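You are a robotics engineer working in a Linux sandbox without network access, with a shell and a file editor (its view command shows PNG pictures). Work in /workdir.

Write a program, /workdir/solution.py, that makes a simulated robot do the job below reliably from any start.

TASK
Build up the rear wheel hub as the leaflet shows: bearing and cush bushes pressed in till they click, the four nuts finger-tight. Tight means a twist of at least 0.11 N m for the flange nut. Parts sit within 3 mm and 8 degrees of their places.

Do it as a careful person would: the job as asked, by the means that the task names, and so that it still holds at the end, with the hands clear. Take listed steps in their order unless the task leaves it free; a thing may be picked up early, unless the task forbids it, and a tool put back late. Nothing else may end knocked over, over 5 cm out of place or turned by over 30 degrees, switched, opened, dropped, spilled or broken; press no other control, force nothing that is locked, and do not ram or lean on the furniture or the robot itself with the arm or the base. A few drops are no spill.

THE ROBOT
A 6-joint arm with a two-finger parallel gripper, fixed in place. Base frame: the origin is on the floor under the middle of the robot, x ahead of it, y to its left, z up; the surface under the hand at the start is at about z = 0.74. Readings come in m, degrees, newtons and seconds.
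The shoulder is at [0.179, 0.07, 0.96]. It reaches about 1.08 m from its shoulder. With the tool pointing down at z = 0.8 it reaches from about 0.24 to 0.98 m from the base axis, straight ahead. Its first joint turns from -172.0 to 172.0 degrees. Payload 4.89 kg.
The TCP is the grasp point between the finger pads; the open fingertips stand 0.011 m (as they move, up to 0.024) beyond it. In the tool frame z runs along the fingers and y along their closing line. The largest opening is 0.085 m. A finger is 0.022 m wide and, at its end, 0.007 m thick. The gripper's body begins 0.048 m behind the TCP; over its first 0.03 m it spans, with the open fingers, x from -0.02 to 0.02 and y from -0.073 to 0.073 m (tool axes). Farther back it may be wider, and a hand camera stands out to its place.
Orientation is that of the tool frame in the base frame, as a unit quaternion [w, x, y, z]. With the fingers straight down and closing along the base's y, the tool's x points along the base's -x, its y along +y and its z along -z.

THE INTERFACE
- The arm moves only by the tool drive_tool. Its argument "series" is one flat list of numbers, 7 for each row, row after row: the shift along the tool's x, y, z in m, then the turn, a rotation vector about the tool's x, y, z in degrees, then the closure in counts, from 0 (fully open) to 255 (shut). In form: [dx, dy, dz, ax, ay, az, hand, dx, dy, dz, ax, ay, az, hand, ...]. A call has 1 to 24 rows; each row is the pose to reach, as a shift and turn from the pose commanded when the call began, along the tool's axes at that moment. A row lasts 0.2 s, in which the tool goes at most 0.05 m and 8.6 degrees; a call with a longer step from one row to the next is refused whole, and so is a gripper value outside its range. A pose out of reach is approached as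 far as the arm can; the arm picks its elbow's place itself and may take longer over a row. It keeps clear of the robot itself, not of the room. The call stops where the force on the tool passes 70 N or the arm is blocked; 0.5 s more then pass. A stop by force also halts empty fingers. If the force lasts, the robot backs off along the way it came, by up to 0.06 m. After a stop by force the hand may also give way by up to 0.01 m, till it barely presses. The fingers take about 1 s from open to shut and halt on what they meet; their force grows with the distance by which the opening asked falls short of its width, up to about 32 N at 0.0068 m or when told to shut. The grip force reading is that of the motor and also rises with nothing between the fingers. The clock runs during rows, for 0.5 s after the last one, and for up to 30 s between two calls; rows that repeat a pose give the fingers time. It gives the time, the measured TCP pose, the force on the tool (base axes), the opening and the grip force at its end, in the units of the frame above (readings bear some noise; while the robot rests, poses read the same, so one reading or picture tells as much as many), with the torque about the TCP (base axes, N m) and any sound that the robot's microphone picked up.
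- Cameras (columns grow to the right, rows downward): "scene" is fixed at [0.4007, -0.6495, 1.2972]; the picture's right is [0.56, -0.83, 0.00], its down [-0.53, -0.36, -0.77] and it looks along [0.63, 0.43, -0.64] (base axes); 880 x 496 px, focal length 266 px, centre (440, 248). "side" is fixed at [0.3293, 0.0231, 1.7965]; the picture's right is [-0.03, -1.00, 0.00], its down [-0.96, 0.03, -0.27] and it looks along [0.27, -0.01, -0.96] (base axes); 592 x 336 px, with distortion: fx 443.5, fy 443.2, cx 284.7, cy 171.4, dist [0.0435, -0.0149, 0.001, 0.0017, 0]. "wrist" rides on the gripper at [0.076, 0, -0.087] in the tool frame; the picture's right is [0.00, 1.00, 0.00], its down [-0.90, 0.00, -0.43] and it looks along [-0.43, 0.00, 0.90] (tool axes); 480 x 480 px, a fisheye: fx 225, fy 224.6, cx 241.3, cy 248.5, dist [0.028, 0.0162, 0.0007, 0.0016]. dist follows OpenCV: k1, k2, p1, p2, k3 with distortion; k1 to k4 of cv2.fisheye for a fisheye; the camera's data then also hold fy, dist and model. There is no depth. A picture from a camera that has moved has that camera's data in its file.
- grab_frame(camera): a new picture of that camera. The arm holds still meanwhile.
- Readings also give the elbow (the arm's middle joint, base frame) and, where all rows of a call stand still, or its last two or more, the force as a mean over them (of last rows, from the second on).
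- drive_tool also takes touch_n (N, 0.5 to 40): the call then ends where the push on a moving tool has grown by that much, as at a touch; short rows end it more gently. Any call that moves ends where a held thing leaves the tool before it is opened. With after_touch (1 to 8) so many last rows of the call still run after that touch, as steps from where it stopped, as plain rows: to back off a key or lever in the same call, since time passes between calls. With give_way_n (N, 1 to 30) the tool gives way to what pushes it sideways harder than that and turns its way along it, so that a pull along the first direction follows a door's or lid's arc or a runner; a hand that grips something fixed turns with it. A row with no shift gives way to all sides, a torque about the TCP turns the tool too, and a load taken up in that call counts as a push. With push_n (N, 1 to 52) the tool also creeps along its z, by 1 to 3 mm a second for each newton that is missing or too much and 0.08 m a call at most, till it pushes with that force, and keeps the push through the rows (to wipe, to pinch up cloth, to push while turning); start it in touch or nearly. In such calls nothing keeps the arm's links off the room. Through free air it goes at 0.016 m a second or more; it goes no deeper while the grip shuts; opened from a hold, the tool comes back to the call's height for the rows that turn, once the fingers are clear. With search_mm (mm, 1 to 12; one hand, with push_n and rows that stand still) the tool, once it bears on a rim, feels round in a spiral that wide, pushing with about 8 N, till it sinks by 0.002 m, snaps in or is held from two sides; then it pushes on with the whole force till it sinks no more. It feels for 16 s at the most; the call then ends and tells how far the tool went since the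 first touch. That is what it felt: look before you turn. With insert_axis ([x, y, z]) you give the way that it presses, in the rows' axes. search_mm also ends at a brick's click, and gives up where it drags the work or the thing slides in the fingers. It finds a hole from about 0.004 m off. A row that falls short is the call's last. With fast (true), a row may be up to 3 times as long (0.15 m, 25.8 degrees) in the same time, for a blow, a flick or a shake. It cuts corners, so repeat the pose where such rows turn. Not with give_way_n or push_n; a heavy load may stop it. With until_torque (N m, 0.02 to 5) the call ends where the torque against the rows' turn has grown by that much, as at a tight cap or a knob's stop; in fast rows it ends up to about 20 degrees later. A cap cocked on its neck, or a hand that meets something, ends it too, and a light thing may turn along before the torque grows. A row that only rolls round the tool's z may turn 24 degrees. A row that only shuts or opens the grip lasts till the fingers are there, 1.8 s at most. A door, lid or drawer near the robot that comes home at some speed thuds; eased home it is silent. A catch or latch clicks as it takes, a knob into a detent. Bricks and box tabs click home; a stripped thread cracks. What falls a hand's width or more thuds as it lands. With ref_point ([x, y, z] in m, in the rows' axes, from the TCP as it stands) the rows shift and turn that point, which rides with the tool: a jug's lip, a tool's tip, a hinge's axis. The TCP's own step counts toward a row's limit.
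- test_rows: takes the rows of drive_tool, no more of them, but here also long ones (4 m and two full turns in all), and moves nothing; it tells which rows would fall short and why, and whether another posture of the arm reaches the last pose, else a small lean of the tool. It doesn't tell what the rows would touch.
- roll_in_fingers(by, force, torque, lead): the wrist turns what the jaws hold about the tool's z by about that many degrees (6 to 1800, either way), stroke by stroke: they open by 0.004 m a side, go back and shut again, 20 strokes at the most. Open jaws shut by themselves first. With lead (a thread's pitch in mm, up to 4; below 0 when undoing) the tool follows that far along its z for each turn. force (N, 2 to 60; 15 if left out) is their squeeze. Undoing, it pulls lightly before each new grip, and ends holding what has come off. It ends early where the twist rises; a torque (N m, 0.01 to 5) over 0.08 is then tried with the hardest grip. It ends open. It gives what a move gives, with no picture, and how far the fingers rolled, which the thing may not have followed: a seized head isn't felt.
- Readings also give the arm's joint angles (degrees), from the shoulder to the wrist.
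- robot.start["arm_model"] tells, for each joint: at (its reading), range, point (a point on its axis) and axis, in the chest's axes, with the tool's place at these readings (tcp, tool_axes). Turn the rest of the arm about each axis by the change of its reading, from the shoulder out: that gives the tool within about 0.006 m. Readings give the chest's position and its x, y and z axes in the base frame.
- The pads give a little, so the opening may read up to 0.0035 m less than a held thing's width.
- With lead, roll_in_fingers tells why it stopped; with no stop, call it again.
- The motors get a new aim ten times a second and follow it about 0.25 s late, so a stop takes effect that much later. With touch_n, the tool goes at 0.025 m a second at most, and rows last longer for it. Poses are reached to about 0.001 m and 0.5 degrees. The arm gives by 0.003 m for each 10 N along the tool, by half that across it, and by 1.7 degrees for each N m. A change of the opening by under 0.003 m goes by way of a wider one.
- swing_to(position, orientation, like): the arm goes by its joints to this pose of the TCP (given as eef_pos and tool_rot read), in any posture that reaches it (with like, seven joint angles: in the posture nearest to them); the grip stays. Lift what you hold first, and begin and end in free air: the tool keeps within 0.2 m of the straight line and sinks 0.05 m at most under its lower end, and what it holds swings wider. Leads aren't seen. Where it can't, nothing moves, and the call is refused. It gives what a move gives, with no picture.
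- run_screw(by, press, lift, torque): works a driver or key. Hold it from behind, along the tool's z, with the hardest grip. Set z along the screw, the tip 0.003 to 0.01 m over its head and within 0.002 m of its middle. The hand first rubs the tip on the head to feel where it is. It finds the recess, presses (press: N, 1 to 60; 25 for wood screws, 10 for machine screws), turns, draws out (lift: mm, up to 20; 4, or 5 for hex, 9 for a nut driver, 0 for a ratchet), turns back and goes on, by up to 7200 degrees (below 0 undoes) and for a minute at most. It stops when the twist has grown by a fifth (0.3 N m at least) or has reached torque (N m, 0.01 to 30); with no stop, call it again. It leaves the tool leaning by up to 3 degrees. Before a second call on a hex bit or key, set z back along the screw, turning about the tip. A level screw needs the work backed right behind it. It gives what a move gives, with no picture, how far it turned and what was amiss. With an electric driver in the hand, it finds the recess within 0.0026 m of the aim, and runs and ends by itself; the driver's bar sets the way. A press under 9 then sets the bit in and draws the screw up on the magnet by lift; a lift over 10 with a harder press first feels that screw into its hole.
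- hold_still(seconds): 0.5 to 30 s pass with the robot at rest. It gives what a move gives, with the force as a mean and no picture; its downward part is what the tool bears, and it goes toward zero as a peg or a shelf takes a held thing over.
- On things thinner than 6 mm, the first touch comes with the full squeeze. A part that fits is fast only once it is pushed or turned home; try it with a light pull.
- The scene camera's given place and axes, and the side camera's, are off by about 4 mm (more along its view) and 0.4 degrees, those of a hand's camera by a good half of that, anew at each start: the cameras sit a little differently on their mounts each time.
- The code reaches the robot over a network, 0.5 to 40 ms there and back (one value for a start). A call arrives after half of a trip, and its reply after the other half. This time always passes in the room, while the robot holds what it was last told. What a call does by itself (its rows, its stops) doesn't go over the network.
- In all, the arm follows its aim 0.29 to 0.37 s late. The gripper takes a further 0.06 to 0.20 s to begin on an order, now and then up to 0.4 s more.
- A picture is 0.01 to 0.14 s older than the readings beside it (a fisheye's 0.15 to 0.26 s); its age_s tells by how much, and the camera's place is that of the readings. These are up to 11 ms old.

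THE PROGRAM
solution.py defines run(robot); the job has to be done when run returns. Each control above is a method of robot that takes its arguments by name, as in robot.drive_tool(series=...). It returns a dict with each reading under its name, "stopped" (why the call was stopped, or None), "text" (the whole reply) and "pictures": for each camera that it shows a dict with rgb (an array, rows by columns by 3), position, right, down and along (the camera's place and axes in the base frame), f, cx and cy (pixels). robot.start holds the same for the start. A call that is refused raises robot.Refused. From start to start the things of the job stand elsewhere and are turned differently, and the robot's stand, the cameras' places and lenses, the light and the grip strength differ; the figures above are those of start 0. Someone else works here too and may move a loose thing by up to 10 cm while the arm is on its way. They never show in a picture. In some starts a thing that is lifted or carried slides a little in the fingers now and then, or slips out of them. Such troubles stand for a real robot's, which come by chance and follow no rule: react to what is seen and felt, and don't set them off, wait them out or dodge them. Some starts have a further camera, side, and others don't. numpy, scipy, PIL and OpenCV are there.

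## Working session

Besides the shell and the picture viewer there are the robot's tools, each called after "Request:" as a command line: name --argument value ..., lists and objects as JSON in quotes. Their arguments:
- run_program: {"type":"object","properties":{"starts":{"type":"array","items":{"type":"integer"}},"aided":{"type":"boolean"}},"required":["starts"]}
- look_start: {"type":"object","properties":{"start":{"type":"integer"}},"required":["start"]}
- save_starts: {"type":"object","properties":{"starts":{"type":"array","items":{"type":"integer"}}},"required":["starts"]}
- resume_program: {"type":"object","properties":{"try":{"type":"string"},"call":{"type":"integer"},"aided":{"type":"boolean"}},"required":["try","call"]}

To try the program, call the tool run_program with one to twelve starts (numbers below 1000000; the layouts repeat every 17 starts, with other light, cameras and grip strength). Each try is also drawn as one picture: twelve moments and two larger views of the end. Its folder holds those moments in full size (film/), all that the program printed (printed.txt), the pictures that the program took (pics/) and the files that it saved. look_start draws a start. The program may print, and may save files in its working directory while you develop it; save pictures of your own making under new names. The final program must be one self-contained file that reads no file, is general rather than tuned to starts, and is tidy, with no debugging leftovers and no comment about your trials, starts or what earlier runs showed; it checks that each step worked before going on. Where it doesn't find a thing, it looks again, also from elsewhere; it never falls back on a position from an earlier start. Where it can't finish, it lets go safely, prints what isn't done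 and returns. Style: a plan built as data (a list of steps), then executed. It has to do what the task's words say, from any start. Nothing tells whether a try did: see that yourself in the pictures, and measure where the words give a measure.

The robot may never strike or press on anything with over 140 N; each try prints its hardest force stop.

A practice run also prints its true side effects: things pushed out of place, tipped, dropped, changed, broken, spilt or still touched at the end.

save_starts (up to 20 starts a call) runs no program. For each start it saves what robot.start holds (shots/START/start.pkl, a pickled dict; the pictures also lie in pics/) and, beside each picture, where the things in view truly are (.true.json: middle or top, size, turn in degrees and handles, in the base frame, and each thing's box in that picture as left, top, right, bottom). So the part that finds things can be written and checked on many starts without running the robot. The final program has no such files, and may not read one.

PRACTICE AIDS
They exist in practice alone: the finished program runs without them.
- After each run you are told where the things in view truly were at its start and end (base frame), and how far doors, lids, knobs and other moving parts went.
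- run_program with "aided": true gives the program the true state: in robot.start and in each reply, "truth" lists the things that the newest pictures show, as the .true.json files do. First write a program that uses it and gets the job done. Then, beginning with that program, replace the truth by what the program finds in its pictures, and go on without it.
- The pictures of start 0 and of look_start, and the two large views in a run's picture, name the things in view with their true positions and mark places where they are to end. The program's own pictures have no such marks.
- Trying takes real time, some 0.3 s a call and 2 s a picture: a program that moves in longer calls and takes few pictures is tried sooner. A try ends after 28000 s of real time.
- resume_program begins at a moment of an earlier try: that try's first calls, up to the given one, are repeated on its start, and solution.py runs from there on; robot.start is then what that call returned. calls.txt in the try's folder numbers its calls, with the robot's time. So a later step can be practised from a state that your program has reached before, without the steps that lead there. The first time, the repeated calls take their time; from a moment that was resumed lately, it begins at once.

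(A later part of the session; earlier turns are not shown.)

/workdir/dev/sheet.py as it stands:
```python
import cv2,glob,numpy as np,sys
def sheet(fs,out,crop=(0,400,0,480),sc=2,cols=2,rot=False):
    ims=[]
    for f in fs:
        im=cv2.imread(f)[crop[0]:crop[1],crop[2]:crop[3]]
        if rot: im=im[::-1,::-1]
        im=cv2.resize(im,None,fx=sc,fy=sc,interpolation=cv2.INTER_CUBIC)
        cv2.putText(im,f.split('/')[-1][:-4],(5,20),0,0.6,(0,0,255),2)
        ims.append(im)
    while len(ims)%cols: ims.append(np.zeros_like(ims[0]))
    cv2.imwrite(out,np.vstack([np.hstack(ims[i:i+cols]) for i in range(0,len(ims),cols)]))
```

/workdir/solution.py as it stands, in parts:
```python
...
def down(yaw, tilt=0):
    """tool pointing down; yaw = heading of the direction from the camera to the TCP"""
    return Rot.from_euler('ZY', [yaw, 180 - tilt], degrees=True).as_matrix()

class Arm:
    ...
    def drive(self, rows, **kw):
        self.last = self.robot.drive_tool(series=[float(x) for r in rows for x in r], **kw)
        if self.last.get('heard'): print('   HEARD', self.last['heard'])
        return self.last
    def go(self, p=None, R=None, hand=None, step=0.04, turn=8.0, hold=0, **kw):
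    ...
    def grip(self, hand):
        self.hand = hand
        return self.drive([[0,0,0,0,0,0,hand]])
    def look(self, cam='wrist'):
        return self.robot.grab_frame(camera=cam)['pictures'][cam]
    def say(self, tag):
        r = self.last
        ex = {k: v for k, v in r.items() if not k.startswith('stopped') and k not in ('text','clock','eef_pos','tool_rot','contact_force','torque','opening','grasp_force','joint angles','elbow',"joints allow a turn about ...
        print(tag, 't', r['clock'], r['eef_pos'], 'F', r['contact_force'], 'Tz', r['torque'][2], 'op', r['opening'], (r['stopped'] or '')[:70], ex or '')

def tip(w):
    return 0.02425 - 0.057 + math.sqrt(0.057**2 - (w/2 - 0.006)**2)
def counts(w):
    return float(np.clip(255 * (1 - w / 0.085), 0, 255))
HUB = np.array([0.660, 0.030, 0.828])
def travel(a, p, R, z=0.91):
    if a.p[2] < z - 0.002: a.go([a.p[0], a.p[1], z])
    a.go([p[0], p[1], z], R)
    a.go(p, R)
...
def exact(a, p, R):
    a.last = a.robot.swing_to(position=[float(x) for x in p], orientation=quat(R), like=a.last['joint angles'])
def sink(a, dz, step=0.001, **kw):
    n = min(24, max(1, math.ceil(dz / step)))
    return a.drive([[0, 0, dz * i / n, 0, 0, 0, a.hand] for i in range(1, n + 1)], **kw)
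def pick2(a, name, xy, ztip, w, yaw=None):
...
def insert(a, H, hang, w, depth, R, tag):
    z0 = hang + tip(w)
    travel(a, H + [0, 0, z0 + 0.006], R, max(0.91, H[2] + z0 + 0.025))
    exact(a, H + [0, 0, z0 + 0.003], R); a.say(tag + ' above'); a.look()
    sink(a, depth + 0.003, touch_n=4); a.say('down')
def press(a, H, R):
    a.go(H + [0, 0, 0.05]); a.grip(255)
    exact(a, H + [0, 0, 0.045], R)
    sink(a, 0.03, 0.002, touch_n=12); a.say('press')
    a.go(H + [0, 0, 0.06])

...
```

View /workdir/runs/012_start0/film.png

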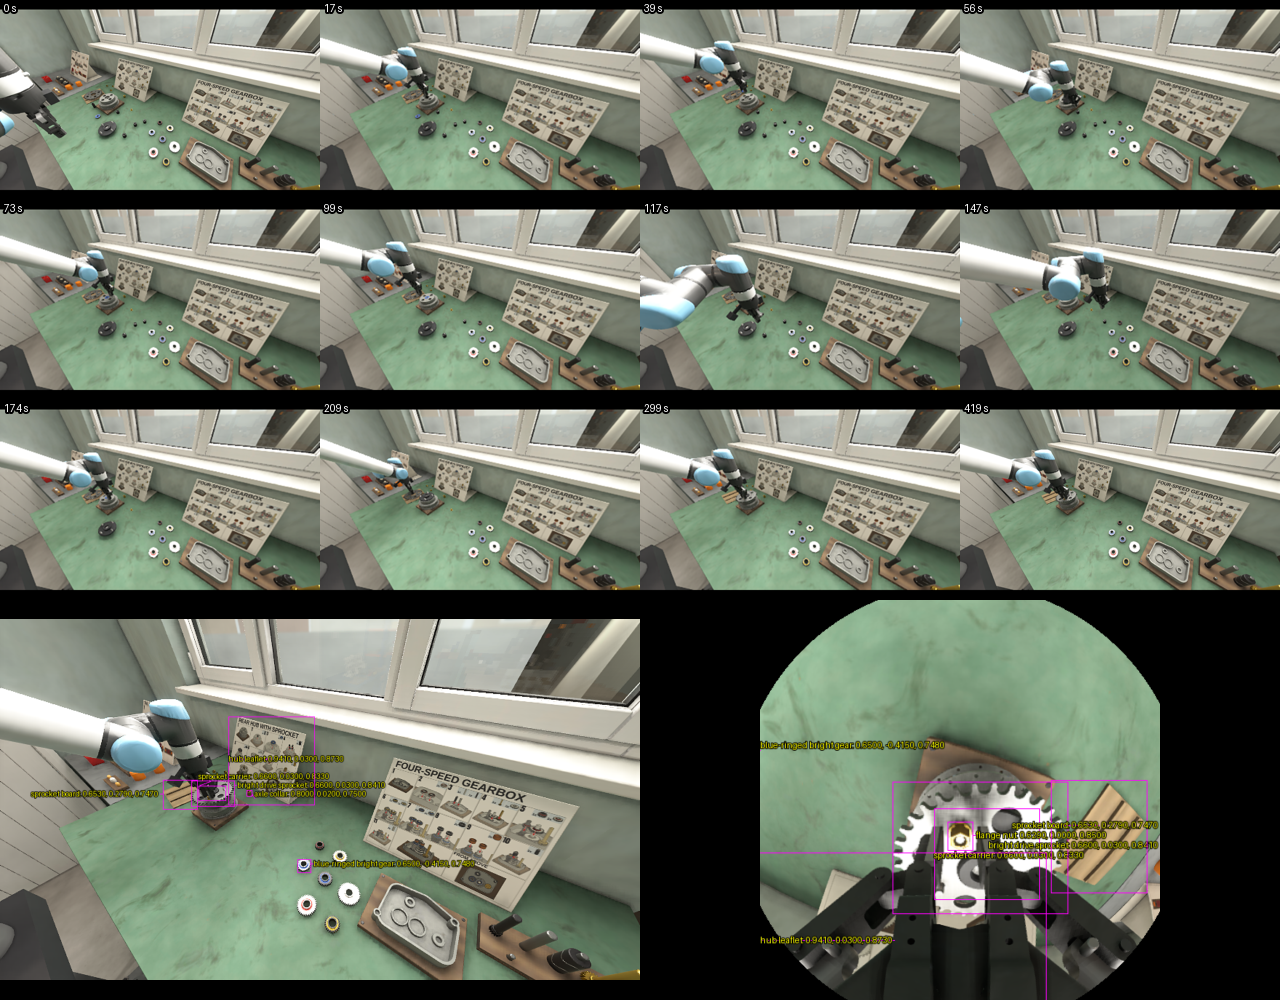

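```bash
cd /workdir && tail -32 runs/012_start0/calls.txt | cut -c1-200; cut -c1-220 runs/009_start0/printed.txt | head -20; tail -8 runs/008_start0/printed.txt | cut -c1-250
```

```text
181 224.8 s drive_tool
182 225.9 s drive_tool
183 225.9 s grab_frame
184 225.9 s grab_frame
185 227.6 s drive_tool
186 228.7 s drive_tool
187 228.7 s grab_frame
188 230.1 s drive_tool
189 231.0 s drive_tool
190 232.3 s drive_tool
191 232.3 s grab_frame
192 235.2 s drive_tool
193 236.3 s drive_tool
194 237.2 s swing_to
195 238.5 s drive_tool
196 240.0 s drive_tool
197 240.0 s grab_frame
198 241.0 s drive_tool
199 243.9 s drive_tool
200 244.8 s drive_tool
201 245.7 s swing_to
202 245.7 s grab_frame
203 248.2 s drive_tool
204 248.2 s grab_frame
205 299.4 s roll_in_fingers
206 299.4 s grab_frame
207 351.9 s roll_in_fingers
208 351.9 s grab_frame
209 404.5 s roll_in_fingers
210 404.5 s grab_frame
211 419.1 s roll_in_fingers
212 419.1 s grab_frame
push t 320.4 [0.6567, 0.0227, 0.8537] F [-0.5, -0.3, 0.0] Tz -0.03 op 0.0002  {'mean force': [0.43, -0.11, 0.09], 'stops so far': '1, the hardest at 70 N'}
push t 322.3 [0.6566, 0.0229, 0.8519] F [-3.8, -1.1, 21.1] Tz -0.01 op 0.0002  {'mean force': [-3.69, 0.21, 17.27], 'stops so far': '1, the hardest at 70 N'}
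released t 325.8 [0.6567, 0.024, 0.8522] F [-0.9, -0.9, 0.2] Tz 0.02 op 0.0561  {'mean force': [-0.05, 0.0, 0.13], 'stops so far': '1, the hardest at 70 N'}
at grasp t 336.6 [0.6608, 0.3243, 0.773] F [-0.1, 0.0, 0.5] Tz 0.0 op 0.0681  {'stops so far': '1, the hardest at 70 N'}
gripped t 338.8 [0.6613, 0.3248, 0.7735] F [0.2, -1.2, 1.5] Tz -0.06 op 0.0521  {'mean force': [0.38, 0.13, 0.34], 'stops so far': '1, the hardest at 70 N'}
lifted t 341.3 [0.6624, 0.3254, 0.7928] F [0.5, 0.0, -6.6] Tz -0.05 op 0.0521  {'mean force': [-0.08, 0.13, -6.11], 'stops so far': '1, the hardest at 70 N'}
[0.27, -0.04, -0.05]
{'name': 'bright drive sprocket', 'centre': [0.654, 0.279, 0.776], 'size': [0.146, 0.146, 0.006], 'yaw': -101.0, 'tilt': 0, 'foot_top_z': [0.773, 0.78]}
above t 351.6 [0.6597, 0.0752, 0.8783] F [0.2, 1.3, -5.3] Tz 0.0 op 0.0521  {'stops so far': '1, the hardest at 70 N'}
{'name': 'bright drive sprocket', 'centre': [0.66, 0.029, 0.862], 'size': [0.146, 0.146, 0.006], 'yaw': -90.0, 'tilt': 0, 'foot_top_z': [0.859, 0.865]} [0.6597 0.0752 0.8783] [0.001, -0.001, 1.0, -0.001]
down t 355.1 [0.6597, 0.0756, 0.8646] F [-0.5, -0.3, -5.4] Tz 0.0 op 0.0521  {'stops so far': '1, the hardest at 70 N'}
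{'name': 'bright drive sprocket', 'centre': [0.66, 0.029, 0.848], 'size': [0.146, 0.146, 0.006], 'yaw': -90.0, 'tilt': 0, 'foot_top_z': [0.844, 0.851]} [0.6597 0.0756 0.8646] [0.001, -0.001, 1.0, 0.004]
at grasp t 300.5 [0.5036, -0.1688, 0.7876] F [1.3, 1.0, 0.4] Tz 0.02 op 0.0591  
gripped t 302.7 [0.5035, -0.1686, 0.788] F [0.0, 0.4, 1.1] Tz 0.02 op 0.0441  {'mean force': [-0.09, 0.24, 0.11]}
lifted t 305.2 [0.5037, -0.169, 0.9076] F [-1.5, 0.2, -3.3] Tz -0.02 op 0.0441  {'mean force': [-0.24, -0.14, -3.49]}
above t 314.7 [0.6607, 0.0295, 0.8785] F [-0.4, 0.6, -3.3] Tz 0.0 op 0.0441  
down t 319.6 [0.6595, 0.0301, 0.8599] F [1.3, 0.0, -2.1] Tz 0.03 op 0.0441 stopped in row 22: the force on the tool changed by as much as was ask 
   HEARD pop, pop
search t 326.9 [0.6594, 0.0295, 0.8601] F [0.3, 0.5, -2.5] Tz 0.03 op 0.0441 stopped in row 3: it sank and bears again, or is held from two sides;  {'mean force': [-0.3, 0.53, 4.53], 'the tool went since the first touch': [-0.0003, -0.0005, 0.0002], 
released t 328.3 [0.6595, 0.0295, 0.8602] F [0.3, -0.1, -0.3] Tz 0.0 op 0.0561  {'mean force': [-0.08, 0.07, -0.72]}
```

```bash
cd /workdir && python3 -c "
import sys; sys.path.insert(0,'dev')
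from sheet import sheet
sheet(['runs/012_start0/pics/%s_wrist.png'%n for n in ('205','208','214','229','234','248')],'v/a.png',crop=(80,400,80,400),sc=1.6,cols=3)"
```

```text
(no output)
```

View /workdir/v/a.png

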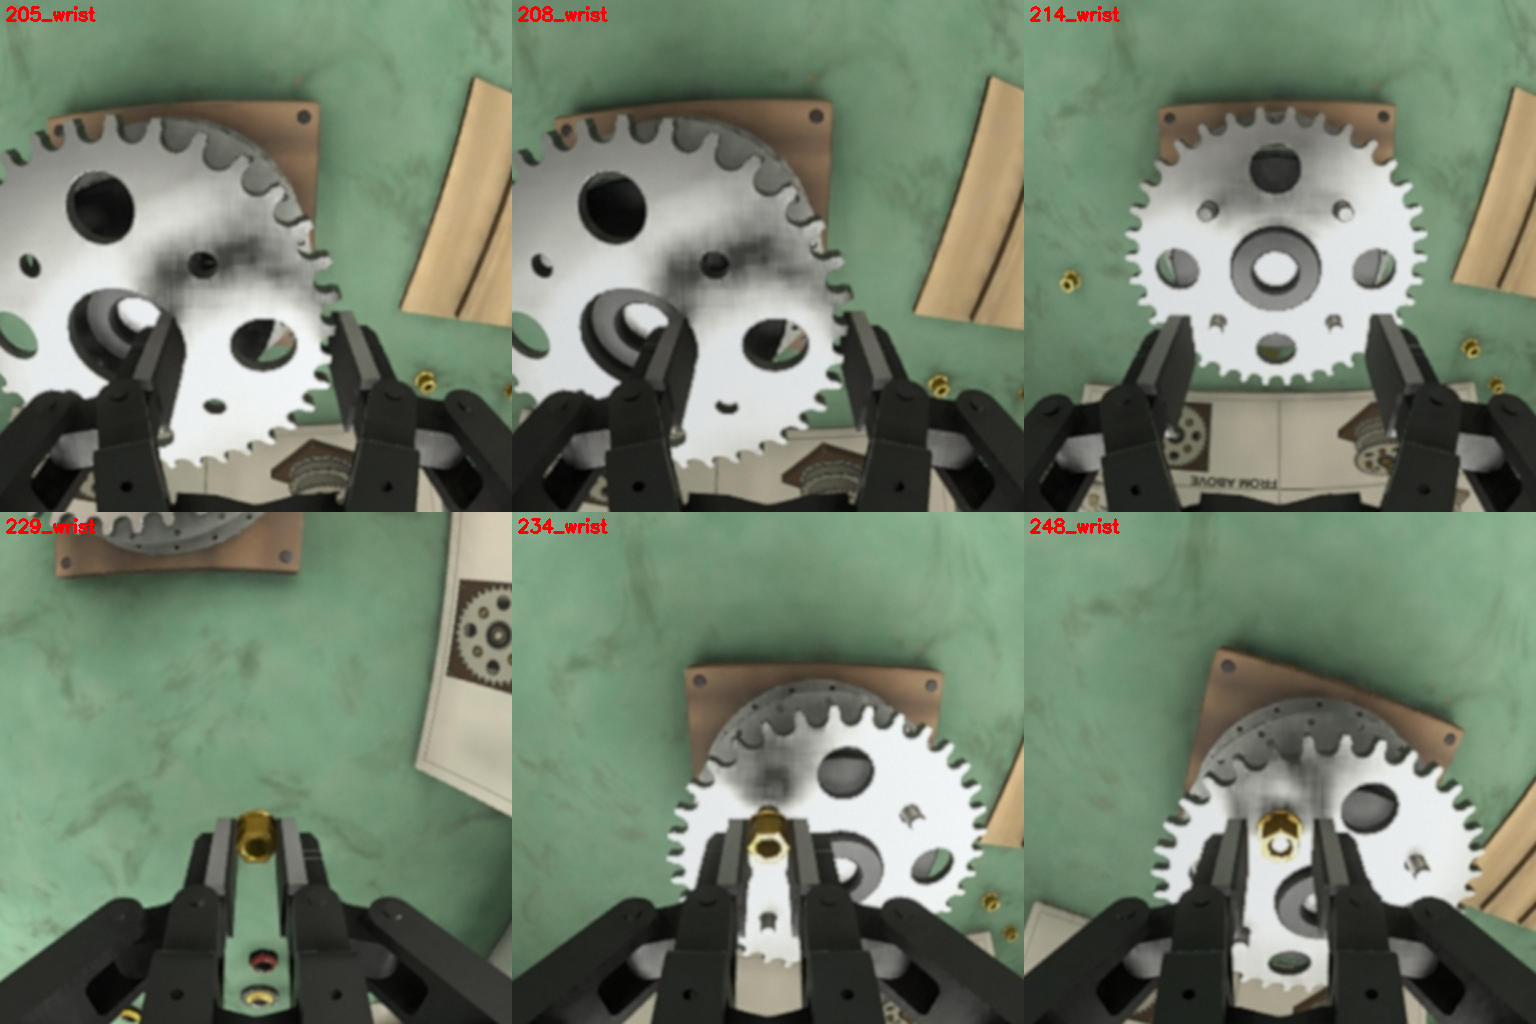

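```bash
cd /workdir && sed -n '1,/^def run/p' runs/012_start0/solution.py | head -n -1 > dev/base2.py && cat dev/base2.py > solution.py && cat >> solution.py <<'EOF'
def zs(a):
    T = a.robot.grab_frame(camera='wrist')['truth']
    print('     ', [(t['name'][-8:], t['centre'], t['tilt']) for t in T if math.dist(t['centre'][:2], HUB[:2]) < 0.06])
def run(robot):
    a = Arm(robot, 255)
    R = down(0)
    a.grip(255)
    def poke(tag, off, z, forces):
        H = HUB + [off[0], off[1], 0]; H[2] = z + 0.02425
        a.go(H + [0, 0, 0.02]); exact(a, H + [0, 0, 0.003], R)
        for f in forces:
            sink(a, 0.012, 0.0005, touch_n=f); a.say('%s %g' % (tag, f))
        a.go(H + [0, 0, 0.02]); a.say('up')
    poke('boss', (0, 0.016), 0.847, (2, 4, 8, 10))
    poke('stud', (-0.0304, -0.0304), 0.854, (1, 2, 2, 4, 4))
    zs(a)
    poke('boss', (0, 0.016), 0.847, (2, 4, 8, 10))
    poke('stud2', (0.0304, -0.0304), 0.854, (4, 4))
    poke('boss', (0, 0.016), 0.847, (2, 4, 8, 10))
    poke('rim', (0.0, -0.066), 0.844, (2, 4, 4))
    poke('boss', (0, 0.016), 0.847, (2, 4, 8, 10))
    zs(a)
EOF
```

```text
(no output)
```

Request:
resume_program --try "012_start0" --call 184 --aided true

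```text
start 0: the program ran to its end; ended at 297 s after 50 calls; force stops 0; side effects: none; picture: runs/013_start0/film.png
truly, at the start (base frame, m): distance tube middle [0.573, 0.119, 0.762], turned 179.0 degrees; sprocket carrier middle [0.508, -0.167, 0.761], turned 142.0 degrees; bright drive sprocket middle [0.653, 0.28, 0.757], turned -101.0 degrees; axle collar middle [0.8, 0.02, 0.75], turned -29.0 degrees; wheel bearing middle [0.532, -0.003, 0.746], turned 23.0 degrees; cush bush middle [0.632, -0.287, 0.752], turned 141.0 degrees; cush bush middle [0.639, -0.094, 0.752], turned -60.0 degrees; cush bush middle [0.538, -0.29, 0.752], turned 73.0 degrees; cush bush middle [0.687, -0.324, 0.752], turned 177.0 degrees; flange nut middle [0.796, 0.222, 0.746], turned 138.0 degrees; flange nut middle [0.824, 0.332, 0.746], turned 76.0 degrees; flange nut middle [0.854, 0.273, 0.746], turned -118.0 degrees; flange nut middle [0.719, -0.157, 0.746], turned -147.0 degrees; red-ringed bright gear middle [0.56, -0.495, 0.748], turned -90.0 degrees; blue-ringed bright gear middle [0.65, -0.415, 0.748], turned -90.0 degrees
truly, at the end (base frame, m): distance tube middle [0.66, 0.03, 0.793], turned -118.0 degrees; sprocket carrier middle [0.66, 0.03, 0.833], turned 180.0 degrees; bright drive sprocket middle [0.66, 0.03, 0.841], turned -90.0 degrees; axle collar middle [0.8, 0.02, 0.75], turned -29.0 degrees; wheel bearing middle [0.66, 0.03, 0.822], turned 22.0 degrees; cush bush middle [0.623, 0.03, 0.818], turned -179.0 degrees; cush bush middle [0.697, 0.03, 0.818], turned -107.0 degrees; cush bush middle [0.66, 0.067, 0.818], turned 151.0 degrees; cush bush middle [0.66, -0.007, 0.818], turned 114.0 degrees; flange nut middle [0.796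, 0.222, 0.746], turned 138.0 degrees; flange nut middle [0.824, 0.332, 0.746], turned 76.0 degrees; flange nut middle [0.854, 0.273, 0.746], turned -118.0 degrees; flange nut middle [0.719, -0.157, 0.746], turned -147.0 degrees; sprocket board middle [0.653, 0.28, 0.747], turned -101.0 degrees; hub leaflet middle [0.941, 0.03, 0.873], turned -90.0 degrees
 Tz 0.0 op 0.0002 stopped in row 12: the force on the tool changed by as much as was ask 
stud2 4 t 265.1 [0.6906, -0.0004, 0.8778] F [0.1, -0.8, -0.3] Tz 0.04 op 0.0002 stopped in row 6: the force on the tool changed by as much as was aske 
up t 266.0 [0.69, 0.0005, 0.8977] F [-0.1, 0.1, -0.4] Tz 0.01 op 0.0002  
boss 2 t 269.4 [0.6597, 0.0461, 0.8737] F [-0.3, -0.5, -0.5] Tz 0.02 op 0.0002 stopped in row 5: the force on the tool changed by as much as was aske 
boss 4 t 271.2 [0.6599, 0.0462, 0.8737] F [0.2, 0.2, 0.5] Tz -0.02 op 0.0002 stopped in row 6: the force on the tool changed by as much as was aske 
boss 8 t 273.4 [0.6599, 0.0462, 0.8737] F [0.6, 0.2, -0.2] Tz 0.03 op 0.0002 stopped in row 8: the force on the tool changed by as much as was aske 
boss 10 t 276.2 [0.6602, 0.0461, 0.8737] F [-0.5, 0.0, -0.2] Tz 0.01 op 0.0002 stopped in row 12: the force on the tool changed by as much as was ask 
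up t 277.1 [0.6599, 0.0462, 0.8913] F [-0.3, 0.5, -0.4] Tz 0.02 op 0.0002  
rim 2 t 281.8 [0.6605, -0.0361, 0.868] F [0.6, 0.3, 0.1] Tz -0.04 op 0.0002 stopped in row 10: the force on the tool changed by as much as was ask 
rim 4 t 283.4 [0.6604, -0.0361, 0.868] F [-0.6, 0.9, 0.1] Tz 0.0 op 0.0002 stopped in row 5: the force on the tool changed by as much as was aske 
rim 4 t 284.9 [0.6598, -0.0361, 0.868] F [0.8, -0.3, 0.5] Tz 0.01 op 0.0002 stopped in row 5: the force on the tool changed by as much as was aske 
up t 285.9 [0.6596, -0.0362, 0.8871] F [-1.7, -0.1, 0.9] Tz -0.04 op 0.0002  
boss 2 t 289.4 [0.66, 0.0457, 0.8739] F [0.0, 0.2, 1.2] Tz -0.02 op 0.0002 stopped in row 4: the force on the tool changed by as much as was aske 
boss 4 t 291.1 [0.6599, 0.0462, 0.8739] F [1.3, 0.0, -0.3] Tz 0.02 op 0.0002 stopped in row 6: the force on the tool changed by as much as was aske 
boss 8 t 293.5 [0.6599, 0.0462, 0.8739] F [0.6, -0.4, 1.1] Tz 0.0 op 0.0002 stopped in row 10: the force on the tool changed by as much as was ask 
boss 10 t 295.9 [0.6599, 0.0462, 0.8739] F [-0.5, -0.2, 0.8] Tz 0.01 op 0.0002 stopped in row 9: the force on the tool changed by as much as was aske 
up t 296.8 [0.6613, 0.046, 0.8915] F [-0.5, -0.3, 0.0] Tz -0.03 op 0.0002  
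      [('nce tube', [0.66, 0.03, 0.793], 0), (' carrier', [0.66, 0.03, 0.833], 0), ('sprocket', [0.66, 0.03, 0.841], 0), (' bearing', [0.66, 0.03, 0.822], 0), ('ush bush', [0.623, 0.03, 0.818], 0), ('ush bush', [0.697, 0.03, 0.818], 0), ('ush bush', [0.66, 0.067, 0.818], 0), ('ush bush', [0.66, -0.007, 0.818], 0)]
```

```bash
cd /workdir && cut -c1-100 runs/013_start0/printed.txt
```

```text
boss 2 t 229.0 [0.6596, 0.046, 0.8737] F [0.0, -0.4, -0.4] Tz 0.01 op 0.0002 stopped in row 4: the f
boss 4 t 230.5 [0.6601, 0.0463, 0.8737] F [0.1, 0.0, 0.7] Tz -0.03 op 0.0002 stopped in row 5: the f
boss 8 t 232.6 [0.6601, 0.0463, 0.8737] F [0.8, -0.6, 1.2] Tz 0.02 op 0.0002 stopped in row 8: the f
boss 10 t 235.6 [0.6597, 0.046, 0.8737] F [-0.5, 0.2, 0.9] Tz 0.05 op 0.0002 stopped in row 12: the 
up t 236.5 [0.6594, 0.0461, 0.8902] F [-0.6, 0.6, 0.1] Tz 0.02 op 0.0002  
stud 1 t 240.7 [0.6295, -0.0005, 0.8777] F [0.0, 0.0, 0.3] Tz -0.01 op 0.0002 stopped in row 8: the 
stud 2 t 242.0 [0.6295, -0.0005, 0.8777] F [0.6, 0.3, 0.2] Tz -0.02 op 0.0002 stopped in row 4: the 
stud 2 t 243.4 [0.6295, -0.0005, 0.8777] F [-0.4, 0.0, 0.3] Tz 0.0 op 0.0002 stopped in row 4: the f
stud 4 t 244.8 [0.6295, -0.0005, 0.8777] F [0.5, -0.1, 0.9] Tz 0.0 op 0.0002 stopped in row 5: the f
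stud 4 t 246.6 [0.6295, -0.0005, 0.8777] F [-0.2, -0.7, 1.7] Tz -0.01 op 0.0002 stopped in row 6: th
up t 247.5 [0.6286, -0.0007, 0.8967] F [-0.5, -0.4, -0.1] Tz 0.0 op 0.0002  
      [('nce tube', [0.66, 0.03, 0.793], 0), (' carrier', [0.66, 0.03, 0.833], 0), ('sprocket', [0.6
boss 2 t 251.0 [0.6598, 0.0459, 0.874] F [0.4, -0.6, 0.8] Tz 0.0 op 0.0002 stopped in row 4: the for
boss 4 t 252.5 [0.6598, 0.0459, 0.874] F [0.2, -0.8, 0.2] Tz 0.0 op 0.0002 stopped in row 5: the for
boss 8 t 254.9 [0.6603, 0.0462, 0.874] F [-1.0, 0.1, 0.6] Tz -0.06 op 0.0002 stopped in row 9: the f
boss 10 t 257.6 [0.6601, 0.0464, 0.8739] F [-0.1, -0.5, 1.1] Tz -0.01 op 0.0002 stopped in row 11: t
up t 258.5 [0.6604, 0.0458, 0.8914] F [0.2, 0.0, 0.3] Tz 0.0 op 0.0002  
stud2 4 t 263.4 [0.6906, -0.0004, 0.8778] F [0.7, 0.1, 0.5] Tz 0.0 op 0.0002 stopped in row 12: the 
stud2 4 t 265.1 [0.6906, -0.0004, 0.8778] F [0.1, -0.8, -0.3] Tz 0.04 op 0.0002 stopped in row 6: th
up t 266.0 [0.69, 0.0005, 0.8977] F [-0.1, 0.1, -0.4] Tz 0.01 op 0.0002  
boss 2 t 269.4 [0.6597, 0.0461, 0.8737] F [-0.3, -0.5, -0.5] Tz 0.02 op 0.0002 stopped in row 5: the
boss 4 t 271.2 [0.6599, 0.0462, 0.8737] F [0.2, 0.2, 0.5] Tz -0.02 op 0.0002 stopped in row 6: the f
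boss 8 t 273.4 [0.6599, 0.0462, 0.8737] F [0.6, 0.2, -0.2] Tz 0.03 op 0.0002 stopped in row 8: the f
boss 10 t 276.2 [0.6602, 0.0461, 0.8737] F [-0.5, 0.0, -0.2] Tz 0.01 op 0.0002 stopped in row 12: th
up t 277.1 [0.6599, 0.0462, 0.8913] F [-0.3, 0.5, -0.4] Tz 0.02 op 0.0002  
rim 2 t 281.8 [0.6605, -0.0361, 0.868] F [0.6, 0.3, 0.1] Tz -0.04 op 0.0002 stopped in row 10: the f
rim 4 t 283.4 [0.6604, -0.0361, 0.868] F [-0.6, 0.9, 0.1] Tz 0.0 op 0.0002 stopped in row 5: the for
rim 4 t 284.9 [0.6598, -0.0361, 0.868] F [0.8, -0.3, 0.5] Tz 0.01 op 0.0002 stopped in row 5: the fo
up t 285.9 [0.6596, -0.0362, 0.8871] F [-1.7, -0.1, 0.9] Tz -0.04 op 0.0002  
boss 2 t 289.4 [0.66, 0.0457, 0.8739] F [0.0, 0.2, 1.2] Tz -0.02 op 0.0002 stopped in row 4: the for
boss 4 t 291.1 [0.6599, 0.0462, 0.8739] F [1.3, 0.0, -0.3] Tz 0.02 op 0.0002 stopped in row 6: the f
boss 8 t 293.5 [0.6599, 0.0462, 0.8739] F [0.6, -0.4, 1.1] Tz 0.0 op 0.0002 stopped in row 10: the f
boss 10 t 295.9 [0.6599, 0.0462, 0.8739] F [-0.5, -0.2, 0.8] Tz 0.01 op 0.0002 stopped in row 9: the
up t 296.8 [0.6613, 0.046, 0.8915] F [-0.5, -0.3, 0.0] Tz -0.03 op 0.0002  
      [('nce tube', [0.66, 0.03, 0.793], 0), (' carrier', [0.66, 0.03, 0.833], 0), ('sprocket', [0.6
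```

```bash
cd /workdir && cat dev/base2.py > solution.py && cat >> solution.py <<'EOF'
def zs(a, S):
    T = a.robot.grab_frame(camera='wrist')['truth']
    print('     ', [(t['name'][-4:], t['centre'][2], t['yaw']) for t in T if math.dist(t['centre'][:2], HUB[:2]) < 0.06 and (t['name'] != 'flange nut' or math.dist(t['centre'][:2], S[:2]) < 0.02)])
def run(robot):
    a = Arm(robot, 255)
    R = down(0)
    def roll(by, **kw):
        a.last = robot.roll_in_fingers(by=by, **kw)
        r = a.last
        print('roll', by, kw, r['clock'], r['eef_pos'], r.get('fingers rolled'), r.get('strokes'), r.get('heard'), r['stopped'], np.round(Rot.from_matrix(R.T @ a.R).as_rotvec(degrees=True), 1))
    for xy, off, tn in (([0.719, -0.157], (-1, -1), 1.5), ([0.796, 0.222], (-1, 1), 2), ([0.824, 0.332], (1, 1), 4), ([0.854, 0.273], (1, -1), 2)):
        pick2(a, 'flange nut', xy, 0.7455, 0.014)
        S = HUB + [0.0304 * off[0], 0.0304 * off[1], 0.026]
        z0 = 0.0055 + tip(0.014)
        travel(a, S + [0, 0, z0 + 0.006], R, 0.91)
        exact(a, S + [0, 0, z0 + 0.002], R); a.say('above'); zs(a, S)
        sink(a, 0.008, 0.0005, touch_n=tn); a.say('down'); zs(a, S)
        roll(120, force=15, torque=0.11, lead=1.25); zs(a, S)
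        roll(240, force=15, torque=0.11, lead=1.25); zs(a, S)
        roll(1440, force=15, torque=0.11, lead=1.25); zs(a, S)
        roll(720, force=15, torque=0.11, lead=1.25); zs(a, S)
        for tq in (0.11, 0.14, 0.17, 0.2, 0.2):
            roll(60, force=15, torque=tq, lead=1.25); zs(a, S)
        a.hand = counts(0.025)
        a.go(a.p + [0, 0, 0.03])
    pick2(a, 'axle collar', [0.8, 0.02], 0.760 - 0.008, 0.02, 90)
    a.look()
    insert(a, HUB + [0, 0, 0.0215], 0.012, 0.02, 0.011, R, 'collar'); zs(a, HUB)
    a.grip(counts(0.03)); a.say('released'); zs(a, HUB)
    press(a, HUB + [0, 0, 0.025], R); zs(a, HUB)
    a.go(HUB + [0, 0, 0.09]); a.look()
EOF
```

```text
(no output)
```

Request:
resume_program --try "012_start0" --call 184 --aided true

```text
start 0: the program ran to its end; ended at 1186 s after 181 calls; force stops 0; side effects: none; picture: runs/014_start0/film.png
truly, at the start (base frame, m): distance tube middle [0.573, 0.119, 0.762], turned 179.0 degrees; sprocket carrier middle [0.508, -0.167, 0.761], turned 142.0 degrees; bright drive sprocket middle [0.653, 0.28, 0.757], turned -101.0 degrees; axle collar middle [0.8, 0.02, 0.75], turned -29.0 degrees; wheel bearing middle [0.532, -0.003, 0.746], turned 23.0 degrees; cush bush middle [0.632, -0.287, 0.752], turned 141.0 degrees; cush bush middle [0.639, -0.094, 0.752], turned -60.0 degrees; cush bush middle [0.538, -0.29, 0.752], turned 73.0 degrees; cush bush middle [0.687, -0.324, 0.752], turned 177.0 degrees; flange nut middle [0.796, 0.222, 0.746], turned 138.0 degrees; flange nut middle [0.824, 0.332, 0.746], turned 76.0 degrees; flange nut middle [0.854, 0.273, 0.746], turned -118.0 degrees; flange nut middle [0.719, -0.157, 0.746], turned -147.0 degrees; red-ringed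 bright gear middle [0.56, -0.495, 0.748], turned -90.0 degrees; blue-ringed bright gear middle [0.65, -0.415, 0.748], turned -90.0 degrees
truly, at the end (base frame, m): sprocket carrier middle [0.66, 0.03, 0.833], turned -180.0 degrees; bright drive sprocket middle [0.66, 0.03, 0.841], turned -90.0 degrees; axle collar middle [0.66, 0.03, 0.852], turned -113.0 degrees; flange nut middle [0.63, 0.06, 0.85], turned 101.0 degrees; flange nut middle [0.69, 0.06, 0.85], turned 97.0 degrees; flange nut middle [0.691, 0.0, 0.853], turned 143.0 degrees; flange nut middle [0.63, -0.001, 0.85], turned 98.0 degrees; hub leaflet middle [0.941, 0.03, 0.873], turned -90.0 degrees; sprocket board middle [0.653, 0.28, 0.747], turned -101.0 degrees
 [0.6904, -0.0007, 0.8809] 240.0 3 None None [-0.3 -0.3  0. ]
      [('rier', 0.833, 180.0), ('cket', 0.841, -90.0), (' nut', 0.856, -120.0)]
roll 1440 {'force': 15, 'torque': 0.11, 'lead': 1.25} 1087.4 [0.6906, -0.0005, 0.8802] 340.0 4 pop, snap it has come off its thread and is still held [ -0.5   0.2 -20.3]
      [('rier', 0.833, 180.0), ('cket', 0.841, -90.0), (' nut', 0.855, -99.0)]
roll 720 {'force': 15, 'torque': 0.11, 'lead': 1.25} 1103.2 [0.6907, -0.0008, 0.8793] 180.0 3 pop it has come off its thread and is still held [ -0.7   0.5 -20.3]
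      [('rier', 0.833, 180.0), ('cket', 0.841, -90.0), (' nut', 0.854, 81.0)]
roll 60 {'force': 15, 'torque': 0.11, 'lead': 1.25} 1109.8 [0.6907, -0.001, 0.8792] 60.0 1 snap None [-0.7  0.7 39.6]
      [('rier', 0.833, 180.0), ('cket', 0.841, -90.0), (' nut', 0.854, 21.0)]
roll 60 {'force': 15, 'torque': 0.14, 'lead': 1.25} 1116.7 [0.6906, -0.001, 0.879] 60.0 1 None None [-0.1  1.  99.8]
      [('rier', 0.833, 180.0), ('cket', 0.841, -90.0), (' nut', 0.854, -39.0)]
roll 60 {'force': 15, 'torque': 0.17, 'lead': 1.25} 1123.6 [0.6906, -0.0008, 0.8788] 60.0 1 None None [  0.6   1.  159.6]
      [('rier', 0.833, 180.0), ('cket', 0.841, -90.0), (' nut', 0.854, -98.0)]
roll 60 {'force': 15, 'torque': 0.2, 'lead': 1.25} 1137.4 [0.6906, -0.0005, 0.8784] 60.0 1 None None [  0.8   0.8 158.4]
      [('rier', 0.833, 180.0), ('cket', 0.841, -90.0), (' nut', 0.854, -158.0)]
roll 60 {'force': 15, 'torque': 0.2, 'lead': 1.25} 1150.9 [0.6907, -0.0005, 0.8781] 60.0 1 None None [  0.7   0.7 163.3]
      [('rier', 0.833, 180.0), ('cket', 0.841, -90.0), (' nut', 0.853, 142.0)]
gripped axle collar t 1167.7 [0.7998, 0.0203, 0.7767] F [0.1, 0.4, 1.3] Tz -0.01 op 0.0199  {'mean force': [-0.09, -0.05, 0.58]}
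collar above t 1174.2 [0.6602, 0.0303, 0.8889] F [0.5, -1.5, 0.1] Tz -0.01 op 0.0194  
down t 1177.4 [0.66, 0.0297, 0.8789] F [0.9, -0.3, -0.2] Tz -0.01 op 0.0194 stopped in row 13: the force on the tool changed by as much as was ask 
      [('rier', 0.833, -180.0), ('cket', 0.841, -90.0), ('llar', 0.852, -113.0)]
released t 1178.5 [0.6607, 0.0303, 0.8787] F [0.2, 0.7, -0.6] Tz -0.01 op 0.0297  {'mean force': [0.15, -0.05, -0.1]}
      [('rier', 0.833, -180.0), ('cket', 0.841, -90.0), ('llar', 0.852, -113.0)]
press t 1184.5 [0.6604, 0.0298, 0.886] F [-1.5, 0.3, 0.9] Tz -0.01 op 0.0001 stopped in row 11: the force on the tool changed by as much as was ask 
      [('rier', 0.833, -180.0), ('cket', 0.841, -90.0), ('llar', 0.852, -113.0)]
```

```bash
cd /workdir; cut -c1-210 runs/014_start0/printed.txt | sed "s/'force': 15, //; s/, 'lead': 1.25//; s/('tube', [0-9., -]*), //"
```

```text
gripped flange nut t 237.0 [0.7186, -0.1572, 0.7696] F [-0.6, -0.1, 0.1] Tz -0.01 op 0.0148  {'mean force': [0.0, -0.14, 0.24]}
above t 244.3 [0.6295, -0.0005, 0.8854] F [0.2, -0.3, -0.2] Tz 0.02 op 0.0148  
      [('rier', 0.833, 180.0), ('cket', 0.841, -90.0), (' nut', 0.862, 120.0)]
down t 247.0 [0.629, -0.0002, 0.8814] F [-0.1, -1.0, -0.3] Tz 0.0 op 0.0148 stopped in row 11: the force on the tool changed by as much as was ask 
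      [('rier', 0.833, 180.0), ('cket', 0.841, -90.0), (' nut', 0.858, 120.0)]
roll 120 {'torque': 0.11} 255.2 [0.6298, 0.0002, 0.8808] 120.0 2 None None [ -0.1   0.  119.9]
      [('rier', 0.833, 180.0), ('cket', 0.841, -90.0), (' nut', 0.857, 0.0)]
roll 240 {'torque': 0.11} 282.4 [0.6293, -0.0002, 0.8803] 240.0 3 None None [-0.5 -0.1 -0.1]
      [('rier', 0.833, 179.0), ('cket', 0.841, -90.0), (' nut', 0.856, 120.0)]
roll 1440 {'torque': 0.11} 348.3 [0.6293, 0.0001, 0.877] 1060.0 7 None None [ -0.6   0.  159.9]
      [('rier', 0.833, 179.0), ('cket', 0.841, -91.0), (' nut', 0.853, 141.0)]
roll 720 {'torque': 0.11} 398.9 [0.629, 0.0002, 0.8748] 720.0 5 None None [ -0.3  -1.  159.8]
      [('rier', 0.833, 179.0), ('cket', 0.841, -91.0), (' nut', 0.85, 141.0)]
roll 60 {'torque': 0.11} 421.2 [0.629, 0.0001, 0.8748] 46.0 2 None the twist at the wrist rose to the torque asked for [  0.2  -0.8 154.8]
      [('rier', 0.833, 179.0), ('cket', 0.841, -91.0), (' nut', 0.85, 115.0)]
roll 60 {'torque': 0.14} 440.4 [0.629, 0.0002, 0.8747] 8.0 2 None the twist at the wrist rose to the torque asked for [  0.4  -0.8 111. ]
      [('rier', 0.833, 179.0), ('cket', 0.841, -91.0), (' nut', 0.85, 98.0)]
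roll 60 {'torque': 0.17} 452.7 [0.629, 0.0002, 0.8748] 0.0 2 None the twist at the wrist rose to the torque asked for [  0.4  -0.8 112.8]
      [('rier', 0.833, 179.0), ('cket', 0.841, -91.0), (' nut', 0.85, 98.0)]
roll 60 {'torque': 0.2} 464.9 [0.629, 0.0002, 0.8748] 0.0 2 None the twist at the wrist rose to the torque asked for [  0.5  -0.7 114.7]
      [('rier', 0.833, 179.0), ('cket', 0.841, -91.0), (' nut', 0.85, 97.0)]
roll 60 {'torque': 0.2} 495.1 [0.629, 0.0002, 0.875] 51.0 4 None the twist at the wrist rose to the torque asked for [  0.5  -0.5 114.3]
      [('rier', 0.833, 179.0), ('cket', 0.841, -91.0), (' nut', 0.85, 96.0)]
gripped flange nut t 511.9 [0.796, 0.2216, 0.7697] F [0.5, 0.4, -0.6] Tz 0.01 op 0.0149  {'mean force': [0.25, -0.09, 0.08]}
above t 517.1 [0.6299, 0.0609, 0.8862] F [-0.5, 0.5, -0.4] Tz 0.0 op 0.0149  
      [('rier', 0.833, 179.0), ('cket', 0.841, -91.0), (' nut', 0.862, 120.0)]
down t 519.5 [0.6294, 0.0607, 0.8815] F [-0.8, -0.4, 0.5] Tz -0.01 op 0.0149 stopped in row 9: the force on the tool changed by as much as was aske 
      [('rier', 0.833, 179.0), ('cket', 0.841, -91.0), (' nut', 0.858, 120.0)]
roll 120 {'torque': 0.11} 527.7 [0.6302, 0.0613, 0.881] 120.0 2 None None [ -0.1   0.  119.8]
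      [('rier', 0.833, 179.0), ('cket', 0.841, -91.0), (' nut', 0.857, 0.0)]
roll 240 {'torque': 0.11} 554.8 [0.6304, 0.0608, 0.8802] 240.0 3 None None [-0.5 -0.1 -0.1]
      [('rier', 0.833, 179.0), ('cket', 0.841, -91.0), (' nut', 0.856, 120.0)]
roll 1440 {'torque': 0.11} 620.3 [0.6299, 0.0608, 0.8775] 1060.0 7 None None [ -0.8   0.  159.3]
      [('rier', 0.833, 179.0), ('cket', 0.841, -91.0), (' nut', 0.853, 141.0)]
roll 720 {'torque': 0.11} 671.3 [0.6299, 0.0613, 0.8755] 720.0 5 None None [ -1.1  -0.6 159.1]
      [('rier', 0.833, 179.0), ('cket', 0.841, -91.0), (' nut', 0.85, 142.0)]
roll 60 {'torque': 0.11} 691.9 [0.6299, 0.0616, 0.8757] 32.0 2 None the twist at the wrist rose to the torque asked for [ -0.4  -1.1 104.5]
      [('rier', 0.833, 179.0), ('cket', 0.841, -91.0), (' nut', 0.85, 105.0)]
roll 60 {'torque': 0.14} 704.2 [0.6299, 0.0617, 0.8757] 0.0 2 None the twist at the wrist rose to the torque asked for [ -0.3  -0.9 108.4]
      [('rier', 0.833, 179.0), ('cket', 0.841, -91.0), (' nut', 0.85, 101.0)]
roll 60 {'torque': 0.17} 716.4 [0.63, 0.0617, 0.8758] 0.0 2 None the twist at the wrist rose to the torque asked for [ -0.1  -0.9 110.2]
      [('rier', 0.833, 179.0), ('cket', 0.841, -91.0), (' nut', 0.85, 101.0)]
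roll 60 {'torque': 0.2} 728.7 [0.6301, 0.0618, 0.8758] 0.0 2 None the twist at the wrist rose to the torque asked for [  0.   -0.9 112.8]
      [('rier', 0.833, 179.0), ('cket', 0.841, -91.0), (' nut', 0.85, 100.0)]
roll 60 {'torque': 0.2} 750.9 [0.63, 0.0615, 0.8759] 50.0 3 None the twist at the wrist rose to the torque asked for [  0.3  -0.8 110.9]
      [('rier', 0.833, 179.0), ('cket', 0.841, -91.0), (' nut', 0.85, 100.0)]
gripped flange nut t 766.2 [0.8244, 0.3321, 0.7701] F [-1.1, 0.0, -0.3] Tz 0.0 op 0.0147  {'mean force': [0.0, -0.21, -0.23]}
above t 771.9 [0.69, 0.0606, 0.8852] F [0.1, 0.4, -0.3] Tz 0.01 op 0.0147  
      [('rier', 0.833, 179.0), ('cket', 0.841, -91.0), (' nut', 0.861, 120.0)]
   HEARD pop
down t 774.9 [0.6904, 0.0605, 0.8812] F [0.2, 0.3, 0.1] Tz -0.01 op 0.0147 stopped in row 13: the force on the tool changed by as much as was ask {'heard': 'pop'}
      [('rier', 0.833, 180.0), ('cket', 0.841, -90.0), (' nut', 0.858, 116.0)]
roll 120 {'torque': 0.11} 783.1 [0.6902, 0.0603, 0.8808] 120.0 2 None None [  0.    0.1 119.9]
      [('rier', 0.833, 180.0), ('cket', 0.841, -90.0), (' nut', 0.857, -4.0)]
roll 240 {'torque': 0.11} 807.6 [0.6906, 0.0606, 0.8803] 220.0 3 pop, snap it has come off its thread and is still held [ -0.2   0.  -20.2]
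      [('rier', 0.833, 180.0), ('cket', 0.841, -90.0), (' nut', 0.856, 136.0)]
roll 1440 {'torque': 0.11} 872.5 [0.6903, 0.061, 0.8766] 1080.0 7 None None [ -0.6  -0.6 158.7]
      [('rier', 0.833, 180.0), ('cket', 0.841, -90.0), (' nut', 0.853, 137.0)]
roll 720 {'torque': 0.11} 924.1 [0.6903, 0.061, 0.8744] 720.0 5 None None [ -0.2  -1.1 158.9]
      [('rier', 0.833, 180.0), ('cket', 0.841, -90.0), (' nut', 0.85, 136.0)]
roll 60 {'torque': 0.11} 944.4 [0.6902, 0.0608, 0.8745] 18.0 2 None the twist at the wrist rose to the torque asked for [  0.   -1.  122.4]
      [('rier', 0.833, 180.0), ('cket', 0.841, -90.0), (' nut', 0.85, 103.0)]
roll 60 {'torque': 0.14} 956.5 [0.6903, 0.0608, 0.8746] 0.0 2 None the twist at the wrist rose to the torque asked for [  0.   -1.  122.5]
      [('rier', 0.833, 180.0), ('cket', 0.841, -90.0), (' nut', 0.85, 101.0)]
roll 60 {'torque': 0.17} 968.7 [0.6905, 0.0608, 0.8747] 0.0 2 None the twist at the wrist rose to the torque asked for [  0.   -0.8 123.6]
      [('rier', 0.833, 180.0), ('cket', 0.841, -90.0), (' nut', 0.85, 101.0)]
roll 60 {'torque': 0.2} 988.6 [0.6902, 0.0608, 0.8748] 31.0 3 pop it has come off its thread and is still held [ 0.5 -0.9 96.6]
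      [('rier', 0.833, 180.0), ('cket', 0.841, -90.0), (' nut', 0.85, 100.0)]
roll 60 {'torque': 0.2} 1001.0 [0.6906, 0.0606, 0.8748] 8.0 2 snap the twist at the wrist rose to the torque asked for [  0.3  -1.  115.3]
      [('rier', 0.833, 179.0), ('cket', 0.841, -91.0), (' nut', 0.85, 96.0)]
gripped flange nut t 1017.4 [0.8541, 0.2729, 0.77] F [-0.2, -0.1, 0.1] Tz -0.05 op 0.0148  {'mean force': [0.18, 0.18, 0.08]}
above t 1023.0 [0.6906, -0.0002, 0.8855] F [-0.1, -0.3, -1.0] Tz 0.01 op 0.0148  
      [('rier', 0.833, 179.0), ('cket', 0.841, -91.0), (' nut', 0.862, -120.0)]
down t 1025.0 [0.6906, -0.0006, 0.8816] F [-0.8, -0.6, -0.6] Tz 0.02 op 0.0148 stopped in row 8: the force on the tool changed by as much as was aske 
      [('rier', 0.833, 180.0), ('cket', 0.841, -90.0), (' nut', 0.858, -120.0)]
roll 120 {'torque': 0.11} 1033.2 [0.6903, -0.0008, 0.8812] 120.0 2 None None [  0.   -0.1 119.9]
      [('rier', 0.833, 180.0), ('cket', 0.841, -90.0), (' nut', 0.857, 120.0)]
roll 240 {'torque': 0.11} 1060.1 [0.6904, -0.0007, 0.8809] 240.0 3 None None [-0.3 -0.3  0. ]
      [('rier', 0.833, 180.0), ('cket', 0.841, -90.0), (' nut', 0.856, -120.0)]
roll 1440 {'torque': 0.11} 1087.4 [0.6906, -0.0005, 0.8802] 340.0 4 pop, snap it has come off its thread and is still held [ -0.5   0.2 -20.3]
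      [('rier', 0.833, 180.0), ('cket', 0.841, -90.0), (' nut', 0.855, -99.0)]
roll 720 {'torque': 0.11} 1103.2 [0.6907, -0.0008, 0.8793] 180.0 3 pop it has come off its thread and is still held [ -0.7   0.5 -20.3]
      [('rier', 0.833, 180.0), ('cket', 0.841, -90.0), (' nut', 0.854, 81.0)]
roll 60 {'torque': 0.11} 1109.8 [0.6907, -0.001, 0.8792] 60.0 1 snap None [-0.7  0.7 39.6]
      [('rier', 0.833, 180.0), ('cket', 0.841, -90.0), (' nut', 0.854, 21.0)]
roll 60 {'torque': 0.14} 1116.7 [0.6906, -0.001, 0.879] 60.0 1 None None [-0.1  1.  99.8]
      [('rier', 0.833, 180.0), ('cket', 0.841, -90.0), (' nut', 0.854, -39.0)]
roll 60 {'torque': 0.17} 1123.6 [0.6906, -0.0008, 0.8788] 60.0 1 None None [  0.6   1.  159.6]
      [('rier', 0.833, 180.0), ('cket', 0.841, -90.0), (' nut', 0.854, -98.0)]
roll 60 {'torque': 0.2} 1137.4 [0.6906, -0.0005, 0.8784] 60.0 1 None None [  0.8   0.8 158.4]
      [('rier', 0.833, 180.0), ('cket', 0.841, -90.0), (' nut', 0.854, -158.0)]
roll 60 {'torque': 0.2} 1150.9 [0.6907, -0.0005, 0.8781] 60.0 1 None None [  0.7   0.7 163.3]
      [('rier', 0.833, 180.0), ('cket', 0.841, -90.0), (' nut', 0.853, 142.0)]
gripped axle collar t 1167.7 [0.7998, 0.0203, 0.7767] F [0.1, 0.4, 1.3] Tz -0.01 op 0.0199  {'mean force': [-0.09, -0.05, 0.58]}
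collar above t 1174.2 [0.6602, 0.0303, 0.8889] F [0.5, -1.5, 0.1] Tz -0.01 op 0.0194  
down t 1177.4 [0.66, 0.0297, 0.8789] F [0.9, -0.3, -0.2] Tz -0.01 op 0.0194 stopped in row 13: the force on the tool changed by as much as was ask 
      [('rier', 0.833, -180.0), ('cket', 0.841, -90.0), ('llar', 0.852, -113.0)]
released t 1178.5 [0.6607, 0.0303, 0.8787] F [0.2, 0.7, -0.6] Tz -0.01 op 0.0297  {'mean force': [0.15, -0.05, -0.1]}
      [('rier', 0.833, -180.0), ('cket', 0.841, -90.0), ('llar', 0.852, -113.0)]
press t 1184.5 [0.6604, 0.0298, 0.886] F [-1.5, 0.3, 0.9] Tz -0.01 op 0.0001 stopped in row 11: the force on the tool changed by as much as was ask 
      [('rier', 0.833, -180.0), ('cket', 0.841, -90.0), ('llar', 0.852, -113.0)]
```

```bash
cd /workdir && cat dev/base2.py > solution.py && cat >> solution.py <<'EOF'
def run(robot):
    a = Arm(robot, counts(0.056))
    R = down(0)
    def rep(tag):
        r = a.last
        print(tag, r['clock'], r['eef_pos'], r.get('mean force', r['contact_force']), r['torque'], r.get('heard', ''))
    def poke(tag, off, z, forces):
        H = HUB + [off[0], off[1], 0]; H[2] = z + 0.02425
        a.go(H + [0, 0, 0.012]); a.go(H + [0, 0, 0.002], R)
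        for f in forces:
            sink(a, 0.024, 0.002, touch_n=f); rep('%s %g' % (tag, f))
        a.go(H + [0, 0, 0.012])
    for d in ([0.0007, 0, 0], [0, 0.0007, 0]):
        a.hand = counts(0.056)
        p = np.array([0.66, 0.03, 0.845 + tip(0.044)])
        a.go(p + [0, 0, 0.012], R)
        exact(a, p, R)
        a.grip(255); rep('gripped')
        for i in range(5):
            a.drive([d + [0, 0, 0, 255]] * 3); rep('side %d' % i)
            if a.last.get('heard') and i > 1: break
        a.grip(counts(0.056)); rep('open')
        a.go(p + [0, 0, 0.02], R); a.grip(255)
        poke('boss', (0, 0.016), 0.8495, (3, 10, 20, 35))
        for off in ((0.033, 0), (-0.033, 0), (0, 0.033), (0, -0.033)):
            poke('over', off, 0.8438, (20,))
EOF
```

```text
(no output)
```

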